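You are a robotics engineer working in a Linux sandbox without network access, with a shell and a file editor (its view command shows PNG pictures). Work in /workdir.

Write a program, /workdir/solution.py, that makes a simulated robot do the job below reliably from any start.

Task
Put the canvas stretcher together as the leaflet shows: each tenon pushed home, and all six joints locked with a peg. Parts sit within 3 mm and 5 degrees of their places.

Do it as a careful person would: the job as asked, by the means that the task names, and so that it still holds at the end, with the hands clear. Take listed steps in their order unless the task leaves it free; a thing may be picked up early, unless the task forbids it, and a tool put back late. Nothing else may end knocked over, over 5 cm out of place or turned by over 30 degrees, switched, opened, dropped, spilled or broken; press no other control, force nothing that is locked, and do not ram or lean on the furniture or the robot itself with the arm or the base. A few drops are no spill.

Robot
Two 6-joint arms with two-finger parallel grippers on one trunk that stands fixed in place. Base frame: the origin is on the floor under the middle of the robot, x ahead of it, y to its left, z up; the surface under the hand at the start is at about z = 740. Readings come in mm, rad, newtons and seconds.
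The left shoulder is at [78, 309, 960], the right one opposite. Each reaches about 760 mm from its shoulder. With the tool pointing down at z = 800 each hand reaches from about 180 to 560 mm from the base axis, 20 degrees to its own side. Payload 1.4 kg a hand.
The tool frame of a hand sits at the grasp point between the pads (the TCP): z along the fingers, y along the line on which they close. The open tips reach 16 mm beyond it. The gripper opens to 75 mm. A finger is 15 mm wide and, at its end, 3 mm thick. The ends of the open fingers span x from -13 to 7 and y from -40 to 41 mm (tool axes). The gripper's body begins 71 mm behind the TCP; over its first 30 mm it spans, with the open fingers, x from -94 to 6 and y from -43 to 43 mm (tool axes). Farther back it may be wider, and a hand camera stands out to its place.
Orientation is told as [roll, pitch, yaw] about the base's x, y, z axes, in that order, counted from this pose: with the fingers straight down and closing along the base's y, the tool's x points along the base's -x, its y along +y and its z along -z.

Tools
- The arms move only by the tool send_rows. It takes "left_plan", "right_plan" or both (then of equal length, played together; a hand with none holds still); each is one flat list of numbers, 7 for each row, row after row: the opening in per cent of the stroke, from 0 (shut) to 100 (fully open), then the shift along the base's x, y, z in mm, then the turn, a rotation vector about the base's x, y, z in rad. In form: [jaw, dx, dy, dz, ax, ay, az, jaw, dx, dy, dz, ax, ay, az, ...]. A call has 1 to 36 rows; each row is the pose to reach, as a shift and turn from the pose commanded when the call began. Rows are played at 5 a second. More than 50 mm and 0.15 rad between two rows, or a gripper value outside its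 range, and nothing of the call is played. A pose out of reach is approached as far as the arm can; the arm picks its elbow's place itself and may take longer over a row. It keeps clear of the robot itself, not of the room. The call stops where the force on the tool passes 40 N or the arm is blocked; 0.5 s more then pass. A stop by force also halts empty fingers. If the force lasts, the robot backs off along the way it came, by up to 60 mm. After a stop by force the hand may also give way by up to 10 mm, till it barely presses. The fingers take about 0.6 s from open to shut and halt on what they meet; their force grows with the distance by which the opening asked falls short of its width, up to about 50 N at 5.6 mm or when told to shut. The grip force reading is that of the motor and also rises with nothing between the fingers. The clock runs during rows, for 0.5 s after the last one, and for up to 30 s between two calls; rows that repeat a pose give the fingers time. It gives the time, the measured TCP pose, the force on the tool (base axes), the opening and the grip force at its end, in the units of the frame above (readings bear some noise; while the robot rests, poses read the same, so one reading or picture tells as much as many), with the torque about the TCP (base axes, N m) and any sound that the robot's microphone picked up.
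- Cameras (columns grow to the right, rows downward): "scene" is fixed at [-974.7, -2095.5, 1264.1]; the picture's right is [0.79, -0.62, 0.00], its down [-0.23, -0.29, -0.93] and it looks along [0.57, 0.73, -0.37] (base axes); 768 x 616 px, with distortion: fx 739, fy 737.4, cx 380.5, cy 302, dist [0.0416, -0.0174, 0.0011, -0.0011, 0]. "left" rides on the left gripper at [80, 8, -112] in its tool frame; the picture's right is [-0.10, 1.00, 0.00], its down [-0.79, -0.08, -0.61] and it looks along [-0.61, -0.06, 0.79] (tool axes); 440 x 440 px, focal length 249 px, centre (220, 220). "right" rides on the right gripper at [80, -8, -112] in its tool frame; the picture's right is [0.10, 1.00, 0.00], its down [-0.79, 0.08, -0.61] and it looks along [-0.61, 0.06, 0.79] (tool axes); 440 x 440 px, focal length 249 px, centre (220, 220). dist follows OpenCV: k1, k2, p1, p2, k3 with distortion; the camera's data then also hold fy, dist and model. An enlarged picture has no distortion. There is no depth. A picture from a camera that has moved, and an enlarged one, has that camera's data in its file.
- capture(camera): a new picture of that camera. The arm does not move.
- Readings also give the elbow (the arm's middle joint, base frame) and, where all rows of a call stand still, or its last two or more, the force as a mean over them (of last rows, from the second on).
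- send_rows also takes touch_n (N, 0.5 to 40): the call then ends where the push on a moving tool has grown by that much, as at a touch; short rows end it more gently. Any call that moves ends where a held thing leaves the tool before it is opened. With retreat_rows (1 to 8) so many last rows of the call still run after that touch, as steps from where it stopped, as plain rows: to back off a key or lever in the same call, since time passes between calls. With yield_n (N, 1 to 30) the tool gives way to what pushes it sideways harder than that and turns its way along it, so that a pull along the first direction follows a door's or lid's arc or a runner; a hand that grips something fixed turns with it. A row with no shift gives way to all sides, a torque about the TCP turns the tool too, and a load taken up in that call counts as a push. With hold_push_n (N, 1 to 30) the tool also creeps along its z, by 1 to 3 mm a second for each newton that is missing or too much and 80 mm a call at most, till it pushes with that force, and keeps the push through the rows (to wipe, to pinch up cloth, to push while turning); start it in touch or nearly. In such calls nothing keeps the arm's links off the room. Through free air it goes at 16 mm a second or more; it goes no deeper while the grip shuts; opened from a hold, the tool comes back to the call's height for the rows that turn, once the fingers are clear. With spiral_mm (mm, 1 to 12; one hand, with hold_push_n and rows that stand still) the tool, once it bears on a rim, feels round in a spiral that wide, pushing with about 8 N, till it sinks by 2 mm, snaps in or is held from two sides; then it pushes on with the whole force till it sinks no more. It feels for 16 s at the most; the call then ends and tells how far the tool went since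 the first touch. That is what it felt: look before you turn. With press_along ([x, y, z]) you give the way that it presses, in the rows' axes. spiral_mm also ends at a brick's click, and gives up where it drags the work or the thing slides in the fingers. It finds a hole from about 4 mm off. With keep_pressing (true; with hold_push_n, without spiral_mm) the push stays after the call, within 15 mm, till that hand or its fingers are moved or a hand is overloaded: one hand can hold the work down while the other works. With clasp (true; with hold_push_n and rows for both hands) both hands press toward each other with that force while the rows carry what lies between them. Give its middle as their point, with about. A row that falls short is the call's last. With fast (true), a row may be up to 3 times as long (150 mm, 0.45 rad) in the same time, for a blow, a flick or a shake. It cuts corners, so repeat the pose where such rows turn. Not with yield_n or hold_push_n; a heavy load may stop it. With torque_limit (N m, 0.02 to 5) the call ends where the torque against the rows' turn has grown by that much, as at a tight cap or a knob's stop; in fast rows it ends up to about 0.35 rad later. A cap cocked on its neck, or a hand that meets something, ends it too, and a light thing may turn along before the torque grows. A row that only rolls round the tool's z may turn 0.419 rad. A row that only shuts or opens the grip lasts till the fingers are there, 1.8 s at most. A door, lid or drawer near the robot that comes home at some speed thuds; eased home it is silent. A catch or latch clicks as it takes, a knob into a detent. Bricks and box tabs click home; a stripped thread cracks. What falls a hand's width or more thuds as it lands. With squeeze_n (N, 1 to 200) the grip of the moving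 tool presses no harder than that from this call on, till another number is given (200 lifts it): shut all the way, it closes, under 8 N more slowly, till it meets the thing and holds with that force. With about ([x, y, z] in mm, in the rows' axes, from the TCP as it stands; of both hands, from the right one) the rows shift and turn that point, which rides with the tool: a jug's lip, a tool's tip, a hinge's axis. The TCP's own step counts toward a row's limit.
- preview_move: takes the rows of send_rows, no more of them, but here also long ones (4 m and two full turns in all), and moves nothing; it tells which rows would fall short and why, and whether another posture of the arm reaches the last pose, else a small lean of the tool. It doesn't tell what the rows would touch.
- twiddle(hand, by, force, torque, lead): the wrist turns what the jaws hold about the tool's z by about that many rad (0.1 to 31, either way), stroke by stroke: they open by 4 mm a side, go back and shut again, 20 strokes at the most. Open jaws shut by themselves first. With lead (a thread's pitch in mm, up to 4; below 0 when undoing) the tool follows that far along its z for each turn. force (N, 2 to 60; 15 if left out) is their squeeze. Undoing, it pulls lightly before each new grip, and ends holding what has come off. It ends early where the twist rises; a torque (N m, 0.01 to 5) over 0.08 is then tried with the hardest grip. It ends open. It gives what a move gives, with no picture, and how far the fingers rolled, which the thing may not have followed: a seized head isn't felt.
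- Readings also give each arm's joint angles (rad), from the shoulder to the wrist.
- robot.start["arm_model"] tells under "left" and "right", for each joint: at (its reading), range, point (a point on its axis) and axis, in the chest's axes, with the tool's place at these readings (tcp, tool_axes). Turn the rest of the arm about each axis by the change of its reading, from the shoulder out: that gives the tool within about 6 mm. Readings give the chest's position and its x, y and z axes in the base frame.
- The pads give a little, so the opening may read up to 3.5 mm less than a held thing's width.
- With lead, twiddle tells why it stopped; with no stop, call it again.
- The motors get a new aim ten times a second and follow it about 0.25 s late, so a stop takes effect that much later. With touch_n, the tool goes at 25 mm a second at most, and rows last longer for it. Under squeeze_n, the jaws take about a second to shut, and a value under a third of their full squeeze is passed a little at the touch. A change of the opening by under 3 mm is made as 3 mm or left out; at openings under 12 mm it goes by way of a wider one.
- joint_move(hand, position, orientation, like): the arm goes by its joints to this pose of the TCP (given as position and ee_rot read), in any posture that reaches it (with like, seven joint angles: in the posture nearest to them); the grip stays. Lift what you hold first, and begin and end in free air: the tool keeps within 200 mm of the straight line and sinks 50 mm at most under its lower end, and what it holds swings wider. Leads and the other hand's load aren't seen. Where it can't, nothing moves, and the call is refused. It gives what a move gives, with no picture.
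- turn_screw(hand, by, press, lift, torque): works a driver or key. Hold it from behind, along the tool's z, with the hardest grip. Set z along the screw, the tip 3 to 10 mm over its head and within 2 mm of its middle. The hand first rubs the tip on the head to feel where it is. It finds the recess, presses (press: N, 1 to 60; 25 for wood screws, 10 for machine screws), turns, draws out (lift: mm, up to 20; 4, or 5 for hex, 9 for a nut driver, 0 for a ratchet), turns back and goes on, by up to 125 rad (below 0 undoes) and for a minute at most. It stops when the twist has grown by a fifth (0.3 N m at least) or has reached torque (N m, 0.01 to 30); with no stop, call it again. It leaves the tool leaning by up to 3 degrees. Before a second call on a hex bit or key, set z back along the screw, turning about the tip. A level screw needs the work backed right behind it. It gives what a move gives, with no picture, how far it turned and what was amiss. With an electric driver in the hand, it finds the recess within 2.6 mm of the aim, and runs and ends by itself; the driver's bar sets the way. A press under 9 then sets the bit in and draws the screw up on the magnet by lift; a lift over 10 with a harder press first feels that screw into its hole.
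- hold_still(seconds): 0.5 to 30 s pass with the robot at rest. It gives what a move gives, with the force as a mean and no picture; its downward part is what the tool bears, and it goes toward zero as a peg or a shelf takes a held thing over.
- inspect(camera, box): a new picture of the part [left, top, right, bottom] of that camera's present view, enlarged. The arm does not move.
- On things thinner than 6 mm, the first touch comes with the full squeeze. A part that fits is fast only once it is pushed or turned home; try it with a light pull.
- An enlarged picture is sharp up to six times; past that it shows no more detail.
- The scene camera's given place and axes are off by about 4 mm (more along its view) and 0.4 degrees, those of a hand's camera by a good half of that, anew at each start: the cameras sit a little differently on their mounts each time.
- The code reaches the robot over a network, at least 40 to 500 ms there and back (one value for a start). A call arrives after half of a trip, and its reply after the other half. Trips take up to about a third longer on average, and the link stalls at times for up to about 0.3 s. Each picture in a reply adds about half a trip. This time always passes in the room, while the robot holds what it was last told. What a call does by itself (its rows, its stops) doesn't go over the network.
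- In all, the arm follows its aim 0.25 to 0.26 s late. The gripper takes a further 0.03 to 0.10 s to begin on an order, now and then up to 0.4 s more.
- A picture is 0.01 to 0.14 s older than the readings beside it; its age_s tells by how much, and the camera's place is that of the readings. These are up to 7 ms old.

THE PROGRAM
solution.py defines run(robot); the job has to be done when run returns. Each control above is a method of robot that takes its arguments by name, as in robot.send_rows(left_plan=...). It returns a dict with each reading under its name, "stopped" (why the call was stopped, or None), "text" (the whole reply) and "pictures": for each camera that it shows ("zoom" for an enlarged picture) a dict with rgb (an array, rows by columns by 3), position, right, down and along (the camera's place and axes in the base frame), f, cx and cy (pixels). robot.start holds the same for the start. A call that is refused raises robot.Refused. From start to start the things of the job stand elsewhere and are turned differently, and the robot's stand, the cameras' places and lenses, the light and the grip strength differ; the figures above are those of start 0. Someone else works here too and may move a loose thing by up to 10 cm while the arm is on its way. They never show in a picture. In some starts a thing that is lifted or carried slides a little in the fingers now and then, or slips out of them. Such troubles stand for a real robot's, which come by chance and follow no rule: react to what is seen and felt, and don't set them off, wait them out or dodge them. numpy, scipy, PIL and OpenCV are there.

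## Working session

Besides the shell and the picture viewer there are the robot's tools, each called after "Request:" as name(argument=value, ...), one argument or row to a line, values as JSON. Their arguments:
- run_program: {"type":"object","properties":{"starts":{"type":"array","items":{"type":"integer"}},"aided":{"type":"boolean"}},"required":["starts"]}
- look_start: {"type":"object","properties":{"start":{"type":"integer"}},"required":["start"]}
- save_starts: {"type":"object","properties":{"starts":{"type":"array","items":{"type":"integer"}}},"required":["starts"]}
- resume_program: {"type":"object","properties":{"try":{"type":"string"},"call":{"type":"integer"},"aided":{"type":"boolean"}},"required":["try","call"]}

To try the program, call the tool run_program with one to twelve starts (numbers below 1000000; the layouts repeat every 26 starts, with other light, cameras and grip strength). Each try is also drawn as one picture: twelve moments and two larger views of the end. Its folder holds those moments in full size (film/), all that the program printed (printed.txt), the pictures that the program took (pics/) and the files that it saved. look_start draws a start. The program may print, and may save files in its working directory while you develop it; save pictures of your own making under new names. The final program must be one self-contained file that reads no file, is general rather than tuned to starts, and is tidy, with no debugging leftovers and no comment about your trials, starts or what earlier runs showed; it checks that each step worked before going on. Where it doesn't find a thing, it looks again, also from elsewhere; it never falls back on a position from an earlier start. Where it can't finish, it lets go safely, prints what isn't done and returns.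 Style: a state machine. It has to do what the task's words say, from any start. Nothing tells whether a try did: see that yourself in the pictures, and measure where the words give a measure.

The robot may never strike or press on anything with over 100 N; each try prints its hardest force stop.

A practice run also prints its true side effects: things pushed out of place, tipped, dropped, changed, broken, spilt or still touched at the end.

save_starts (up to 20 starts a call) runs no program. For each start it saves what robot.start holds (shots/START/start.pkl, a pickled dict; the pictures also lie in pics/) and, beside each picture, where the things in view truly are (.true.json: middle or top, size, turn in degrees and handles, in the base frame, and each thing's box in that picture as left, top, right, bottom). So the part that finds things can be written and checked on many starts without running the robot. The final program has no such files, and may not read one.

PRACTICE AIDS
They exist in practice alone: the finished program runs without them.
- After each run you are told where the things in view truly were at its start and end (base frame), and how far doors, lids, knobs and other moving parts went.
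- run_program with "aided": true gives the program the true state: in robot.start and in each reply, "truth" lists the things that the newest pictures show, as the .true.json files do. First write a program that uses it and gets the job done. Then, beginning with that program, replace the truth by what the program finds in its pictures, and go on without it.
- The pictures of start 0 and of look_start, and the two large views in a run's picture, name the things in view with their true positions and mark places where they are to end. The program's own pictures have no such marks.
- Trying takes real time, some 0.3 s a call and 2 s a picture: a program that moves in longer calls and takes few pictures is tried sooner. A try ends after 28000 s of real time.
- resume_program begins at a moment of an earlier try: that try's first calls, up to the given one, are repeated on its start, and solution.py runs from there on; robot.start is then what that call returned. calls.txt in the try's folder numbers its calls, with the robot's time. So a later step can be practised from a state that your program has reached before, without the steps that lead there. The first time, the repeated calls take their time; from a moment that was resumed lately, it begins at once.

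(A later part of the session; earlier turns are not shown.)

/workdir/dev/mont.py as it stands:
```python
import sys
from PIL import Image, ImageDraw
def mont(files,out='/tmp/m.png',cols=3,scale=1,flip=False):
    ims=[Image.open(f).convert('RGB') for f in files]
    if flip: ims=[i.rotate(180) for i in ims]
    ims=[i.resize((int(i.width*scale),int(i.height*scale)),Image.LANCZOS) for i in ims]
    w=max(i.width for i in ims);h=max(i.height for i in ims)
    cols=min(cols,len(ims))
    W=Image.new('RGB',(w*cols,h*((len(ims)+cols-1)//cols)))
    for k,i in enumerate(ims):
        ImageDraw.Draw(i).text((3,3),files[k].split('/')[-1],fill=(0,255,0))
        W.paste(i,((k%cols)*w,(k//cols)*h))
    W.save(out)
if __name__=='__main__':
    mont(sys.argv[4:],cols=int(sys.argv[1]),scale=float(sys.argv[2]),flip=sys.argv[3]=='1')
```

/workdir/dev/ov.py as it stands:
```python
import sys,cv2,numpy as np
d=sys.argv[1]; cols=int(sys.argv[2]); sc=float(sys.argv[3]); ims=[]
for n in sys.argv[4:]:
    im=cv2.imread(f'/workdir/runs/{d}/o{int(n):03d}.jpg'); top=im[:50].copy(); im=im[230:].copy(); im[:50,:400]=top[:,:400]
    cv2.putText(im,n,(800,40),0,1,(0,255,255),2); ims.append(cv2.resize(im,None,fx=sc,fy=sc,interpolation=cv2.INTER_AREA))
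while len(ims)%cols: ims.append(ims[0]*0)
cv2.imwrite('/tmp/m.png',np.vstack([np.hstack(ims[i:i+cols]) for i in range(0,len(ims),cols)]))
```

```bash
cd /workdir && ls runs/009_start1/pics | grep zoom; python3 dev/mont.py 3 1 1 $(ls runs/009_start1/pics/*zoom.png) && python3 dev/ov.py 015_start3 3 0.5 9 10 13 14 20 21 && cp /tmp/m.png /tmp/m1.png && python3 dev/mont.py 3 1 1 $(ls runs/009_start1/pics/*zoom.png)
```

```text
090_zoom.json
090_zoom.png
094_zoom.json
094_zoom.png
099_zoom.json
099_zoom.png
```

View /tmp/m.png

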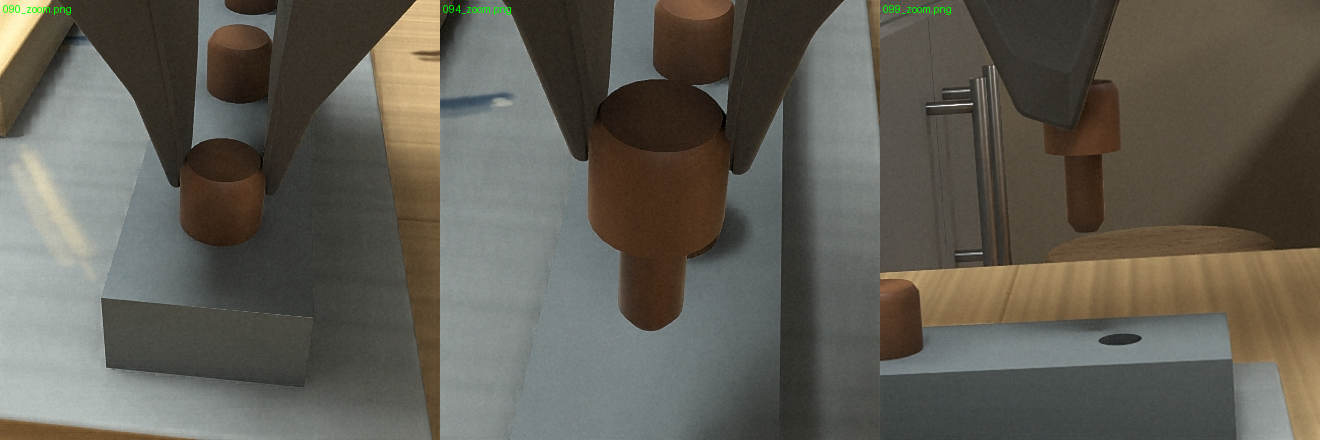

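View /tmp/m1.png

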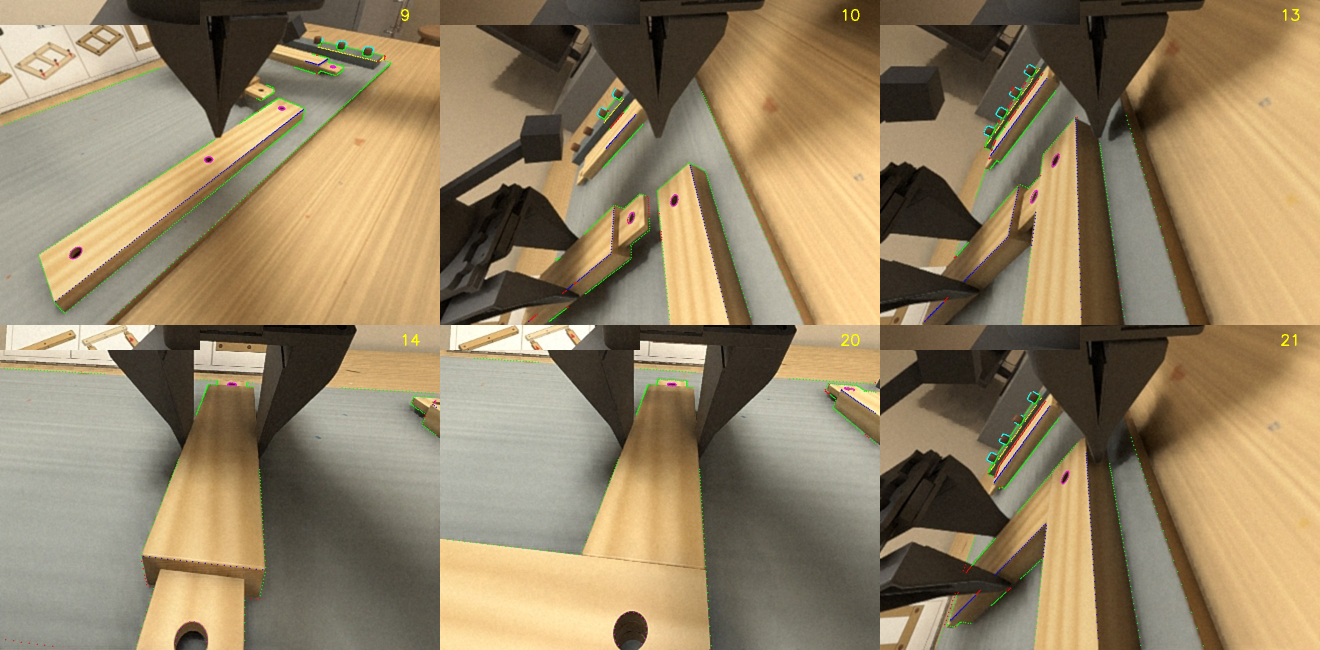

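```bash
cd /workdir && python3 - <<'EOF'
import pickle,glob,numpy as np
from scipy.spatial.transform import Rotation as Ro
from scipy.optimize import least_squares
np.set_printoptions(precision=2,suppress=True,linewidth=170)
L=pickle.load(open('runs/006_start1/log.pkl','rb')); print(type(L),len(L), type(L[0]), L[0].keys() if isinstance(L[0],dict) else [type(x) for x in L[0]])
R=[pickle.load(open(f,'rb')) for f in glob.glob('shots/*/start.pkl')]
def walk(o):
    if isinstance(o,dict):
        if 'left_position' in o: R.append(o)
        else: [walk(v) for v in o.values()]
    elif isinstance(o,(list,tuple)): [walk(v) for v in o]
for f in glob.glob('runs/006*/log.pkl'): walk(pickle.load(open(f,'rb')))
print(len(R))
def fk(q,p,s):
    bx,by,bz,r0,u,fa,fo,wl,tl,tx,ty=p
    Rz=lambda a:Ro.from_euler('z',a).as_matrix(); Ry=lambda a:Ro.from_euler('y',a).as_matrix(); Rx=lambda a:Ro.from_euler('x',a).as_matrix()
    M=Rz(q[0]); x=np.array([bx,s*by,bz])+M@[r0,0,0]
    M=M@Ry(q[1]); x=x+M@[0,0,u]; M=M@Ry(q[2]); x=x+M@[-fo,0,fa]; M=M@Ry(q[3]); x=x+M@[0,0,wl]
    M=M@Rx(q[4]-np.pi/2)@Rz(q[5]); return x+M@[tx,ty,tl],M
def res(p):
    o=[]
    for r in R:
        for n,s in (('left',1),('right',-1)):
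            x,M=fk(np.array(r[n+'_joint angles'])[[0,1,3,4,5,6]],p,s)
            Mr=Ro.from_euler('xyz',r[n+'_ee_rot']).as_matrix()@np.diag([-1,1,-1])
            o.append(np.r_[x-r[n+'_position'],100*Ro.from_matrix(M@Mr.T).as_rotvec()])
    return np.array(o)
p0=np.array([60,300,960,20,264,245,60,73.6,166.6,44,0]); print(res(p0).std(0),res(p0).mean(0))
s=least_squares(lambda p:np.r_[res(p).ravel(),(p-p0)*.3],p0); print(s.x,res(s.x).std(0),res(s.x).mean(0))
print(np.array([r['chest position'] for r in R[:26]]).std(0), np.array([r['arm_model']['left']['point'][0] for r in R[:26]]).std(0), R[0]['arm_model']['left']['point'])
EOF
python3 dev/mont.py 6 0.5 1 $(for i in 0 2 4 6 8 10 12 14 16 18 20 22; do echo shots/$i/pics/000_right.png; done)
```

```text
Traceback (most recent call last):
  File "<stdin>", line 5, in <module>
KeyError: 0
```

View /tmp/m.png

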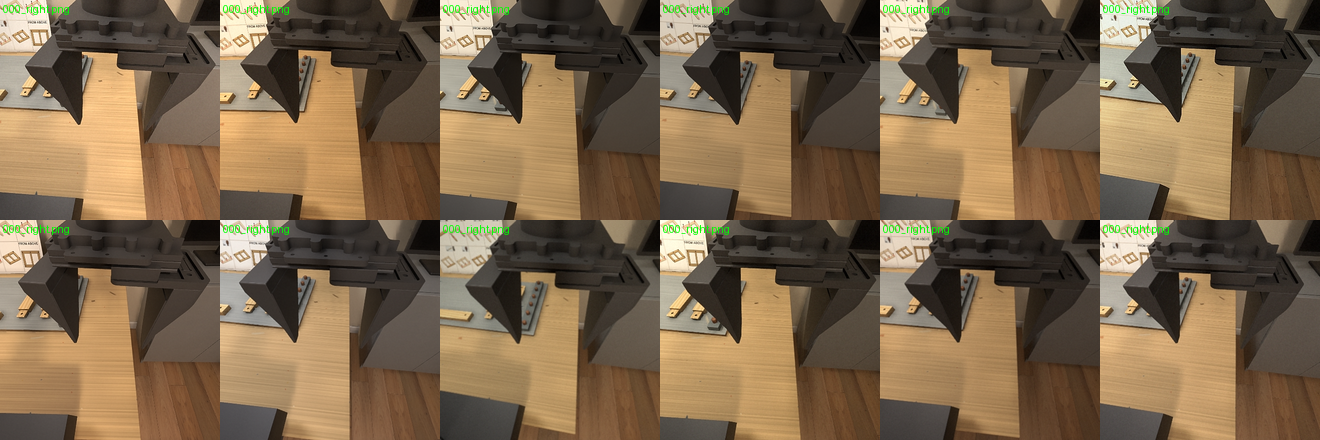

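```bash
cd /workdir && python3 - <<'EOF'
import pickle,glob,numpy as np
from scipy.spatial.transform import Rotation as Ro
from scipy.optimize import least_squares
np.set_printoptions(precision=2,suppress=True,linewidth=170)
R=[pickle.load(open(f,'rb')) for f in glob.glob('shots/*/start.pkl')]
def walk(o):
    if isinstance(o,dict):
        if 'left_position' in o: R.append(o)
        else: [walk(v) for v in o.values()]
    elif isinstance(o,(list,tuple)): [walk(v) for v in o]
for f in glob.glob('runs/006*/log.pkl'): walk(pickle.load(open(f,'rb')))
print(len(R))
def fk(q,p,s):
    bx,by,bz,r0,u,fa,fo,wl,tl,tx,ty=p
    Rz=lambda a:Ro.from_euler('z',a).as_matrix(); Ry=lambda a:Ro.from_euler('y',a).as_matrix(); Rx=lambda a:Ro.from_euler('x',a).as_matrix()
    M=Rz(q[0]); x=np.array([bx,s*by,bz])+M@[r0,0,0]
    M=M@Ry(q[1]); x=x+M@[0,0,u]; M=M@Ry(q[2]); x=x+M@[-fo,0,fa]; M=M@Ry(q[3]); x=x+M@[0,0,wl]
    M=M@Rx(np.pi/2-q[4])@Rz(q[5]); return x+M@[tx,ty,tl],M
def res(p):
    o=[]
    for r in R:
        for n,s in (('left',1),('right',-1)):
            x,M=fk(np.array(r[n+'_joint angles'])[[0,1,3,4,5,6]],p,s)
            Mr=Ro.from_euler('xyz',r[n+'_ee_rot']).as_matrix()@np.diag([-1,1,-1])
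            o.append(np.r_[x-r[n+'_position'],100*Ro.from_matrix(M@Mr.T).as_rotvec()])
    return np.array(o)
p0=np.array([60,300,960,20,264,245,60,73.6,166.6,44,0]); print(res(p0).std(0),res(p0).mean(0))
if res(p0).std(0)[3]>2:
    import re
    fk0=fk
    def fk(q,p,s):
        q=q.copy(); q[4]=np.pi-q[4]; return fk0(q,p,s)
    print('flipped',res(p0).std(0),res(p0).mean(0))
s=least_squares(lambda p:np.r_[res(p).ravel(),(p-p0)*.3],p0); print(s.x,res(s.x).std(0),res(s.x).mean(0))
print(np.array([r['chest position'] for r in R[:26]]).std(0), np.array([r['arm_model']['left']['point'][0] for r in R[:26]]).std(0), R[0]['arm_model']['left']['point'])
EOF
```

```text
110
[ 11.25 208.35   4.72  11.42  14.85  54.27] [ -2.81 -80.24   2.02  -3.32   4.22   2.31]
flipped [  0.27 204.35   0.25   1.24   0.1   56.54] [  0.03 -77.59   0.11  -0.8   -0.01  -3.26]
[ 386.08  382.7  1304.15 -253.88   81.59  258.45  157.42  -94.44  593.67  148.37   15.64] [ 29.79 136.57  15.36   1.24   0.1   56.54] [-0.13  2.96 -0.14 -0.8  -0.01 -3.26]
[0.07 0.06 0.1 ] [0. 0. 0.] [[60.0, 300.0, -40.9], [78.1, 308.4, 0.0], [78.1, 308.4, 0.0], [100.4, 318.7, 262.9], [328.9, 424.9, 251.6], [365.2, 441.9, 178.0], [329.5, 425.6, 142.3]]
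```

```bash
cd /workdir && python3 - <<'EOF'
import pickle,glob,numpy as np,itertools
from scipy.spatial.transform import Rotation as Ro
from scipy.optimize import least_squares
np.set_printoptions(precision=2,suppress=True,linewidth=170)
R=[pickle.load(open(f,'rb')) for f in glob.glob('shots/*/start.pkl')]
def walk(o):
    if isinstance(o,dict):
        if 'left_position' in o: R.append(o)
        else: [walk(v) for v in o.values()]
    elif isinstance(o,(list,tuple)): [walk(v) for v in o]
for f in glob.glob('runs/006*/log.pkl'): walk(pickle.load(open(f,'rb')))
def fk(q,p,s):
    bx,by,bz,r0,u,fa,fo,wl,tl,tx,ty=p
    Rz=lambda a:Ro.from_euler('z',a).as_matrix(); Ry=lambda a:Ro.from_euler('y',a).as_matrix(); Rx=lambda a:Ro.from_euler('x',a).as_matrix()
    M=Rz(q[0]); x=np.array([bx,s*by,bz])+M@[r0,0,0]
    M=M@Ry(q[1]); x=x+M@[0,0,u]; M=M@Ry(q[2]); x=x+M@[-fo,0,fa]; M=M@Ry(q[3]); x=x+M@[0,0,wl]
    M=M@Rx(q[4])@Rz(q[5]); return x+M@[tx,ty,tl],M
def res(p,sg={'left':[-1,1,1,1,-1,-1],'right':[1,1,1,1,1,1]},names=('left','right')):
    o=[]
    for r in R:
        for n in names:
            s=1 if n=='left' else -1
            x,M=fk((np.array(r[n+'_joint angles'])[[0,1,3,4,5,6]]-[0,0,0,0,np.pi/2,0])*sg[n],p,s)
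            Mr=Ro.from_euler('xyz',r[n+'_ee_rot']).as_matrix()@np.diag([-1,1,-1])
            o.append(np.r_[x-r[n+'_position'],100*Ro.from_matrix(M@Mr.T).as_rotvec()])
    return np.array(o)
p0=np.array([60,300,960,20,264,245,60,73.6,166.6,44,0])
for n in ('left','right'): print(n,res(p0,names=[n]).std(0),res(p0,names=[n]).mean(0))
s=least_squares(lambda p:np.r_[res(p).ravel(),(p-p0)*.3],p0); print(s.x,res(s.x).std(0),res(s.x).mean(0))
print(R[0]['arm_model']['left']['range'],R[0]['arm_model']['left']['axis'])
EOF
```

```text
left [0.24 0.23 0.23 0.07 0.1  0.08] [-0.    0.02  0.15 -0.02 -0.01  0.  ]
right [0.29 0.27 0.27 0.1  0.1  0.11] [ 0.07 -0.02  0.08 -0.05  0.   -0.01]
[ 60.05 299.95 960.47  20.47 263.94 244.67  59.71  73.83 166.71  44.18  -0.01] [0.27 0.25 0.25 0.09 0.1  0.1 ] [-0.   -0.   -0.   -0.03 -0.01 -0.  ]
[[-2.58309, 3.01942], [-1.53589, 2.05949], [0.0, 0.0], [0.03491, 3.05433], [-1.53589, 1.53589], [0.03491, 3.10669], [-2.05949, 2.05949]] [[0.0, 0.0, -1.0], [-0.4215, 0.9068, 0.0], [0.0, 0.0, 0.0], [-0.4215, 0.9068, 0.0], [-0.4215, 0.9068, 0.0], [0.9068, 0.4215, 0.0082], [-0.0034, -0.012, 0.9999]]
```

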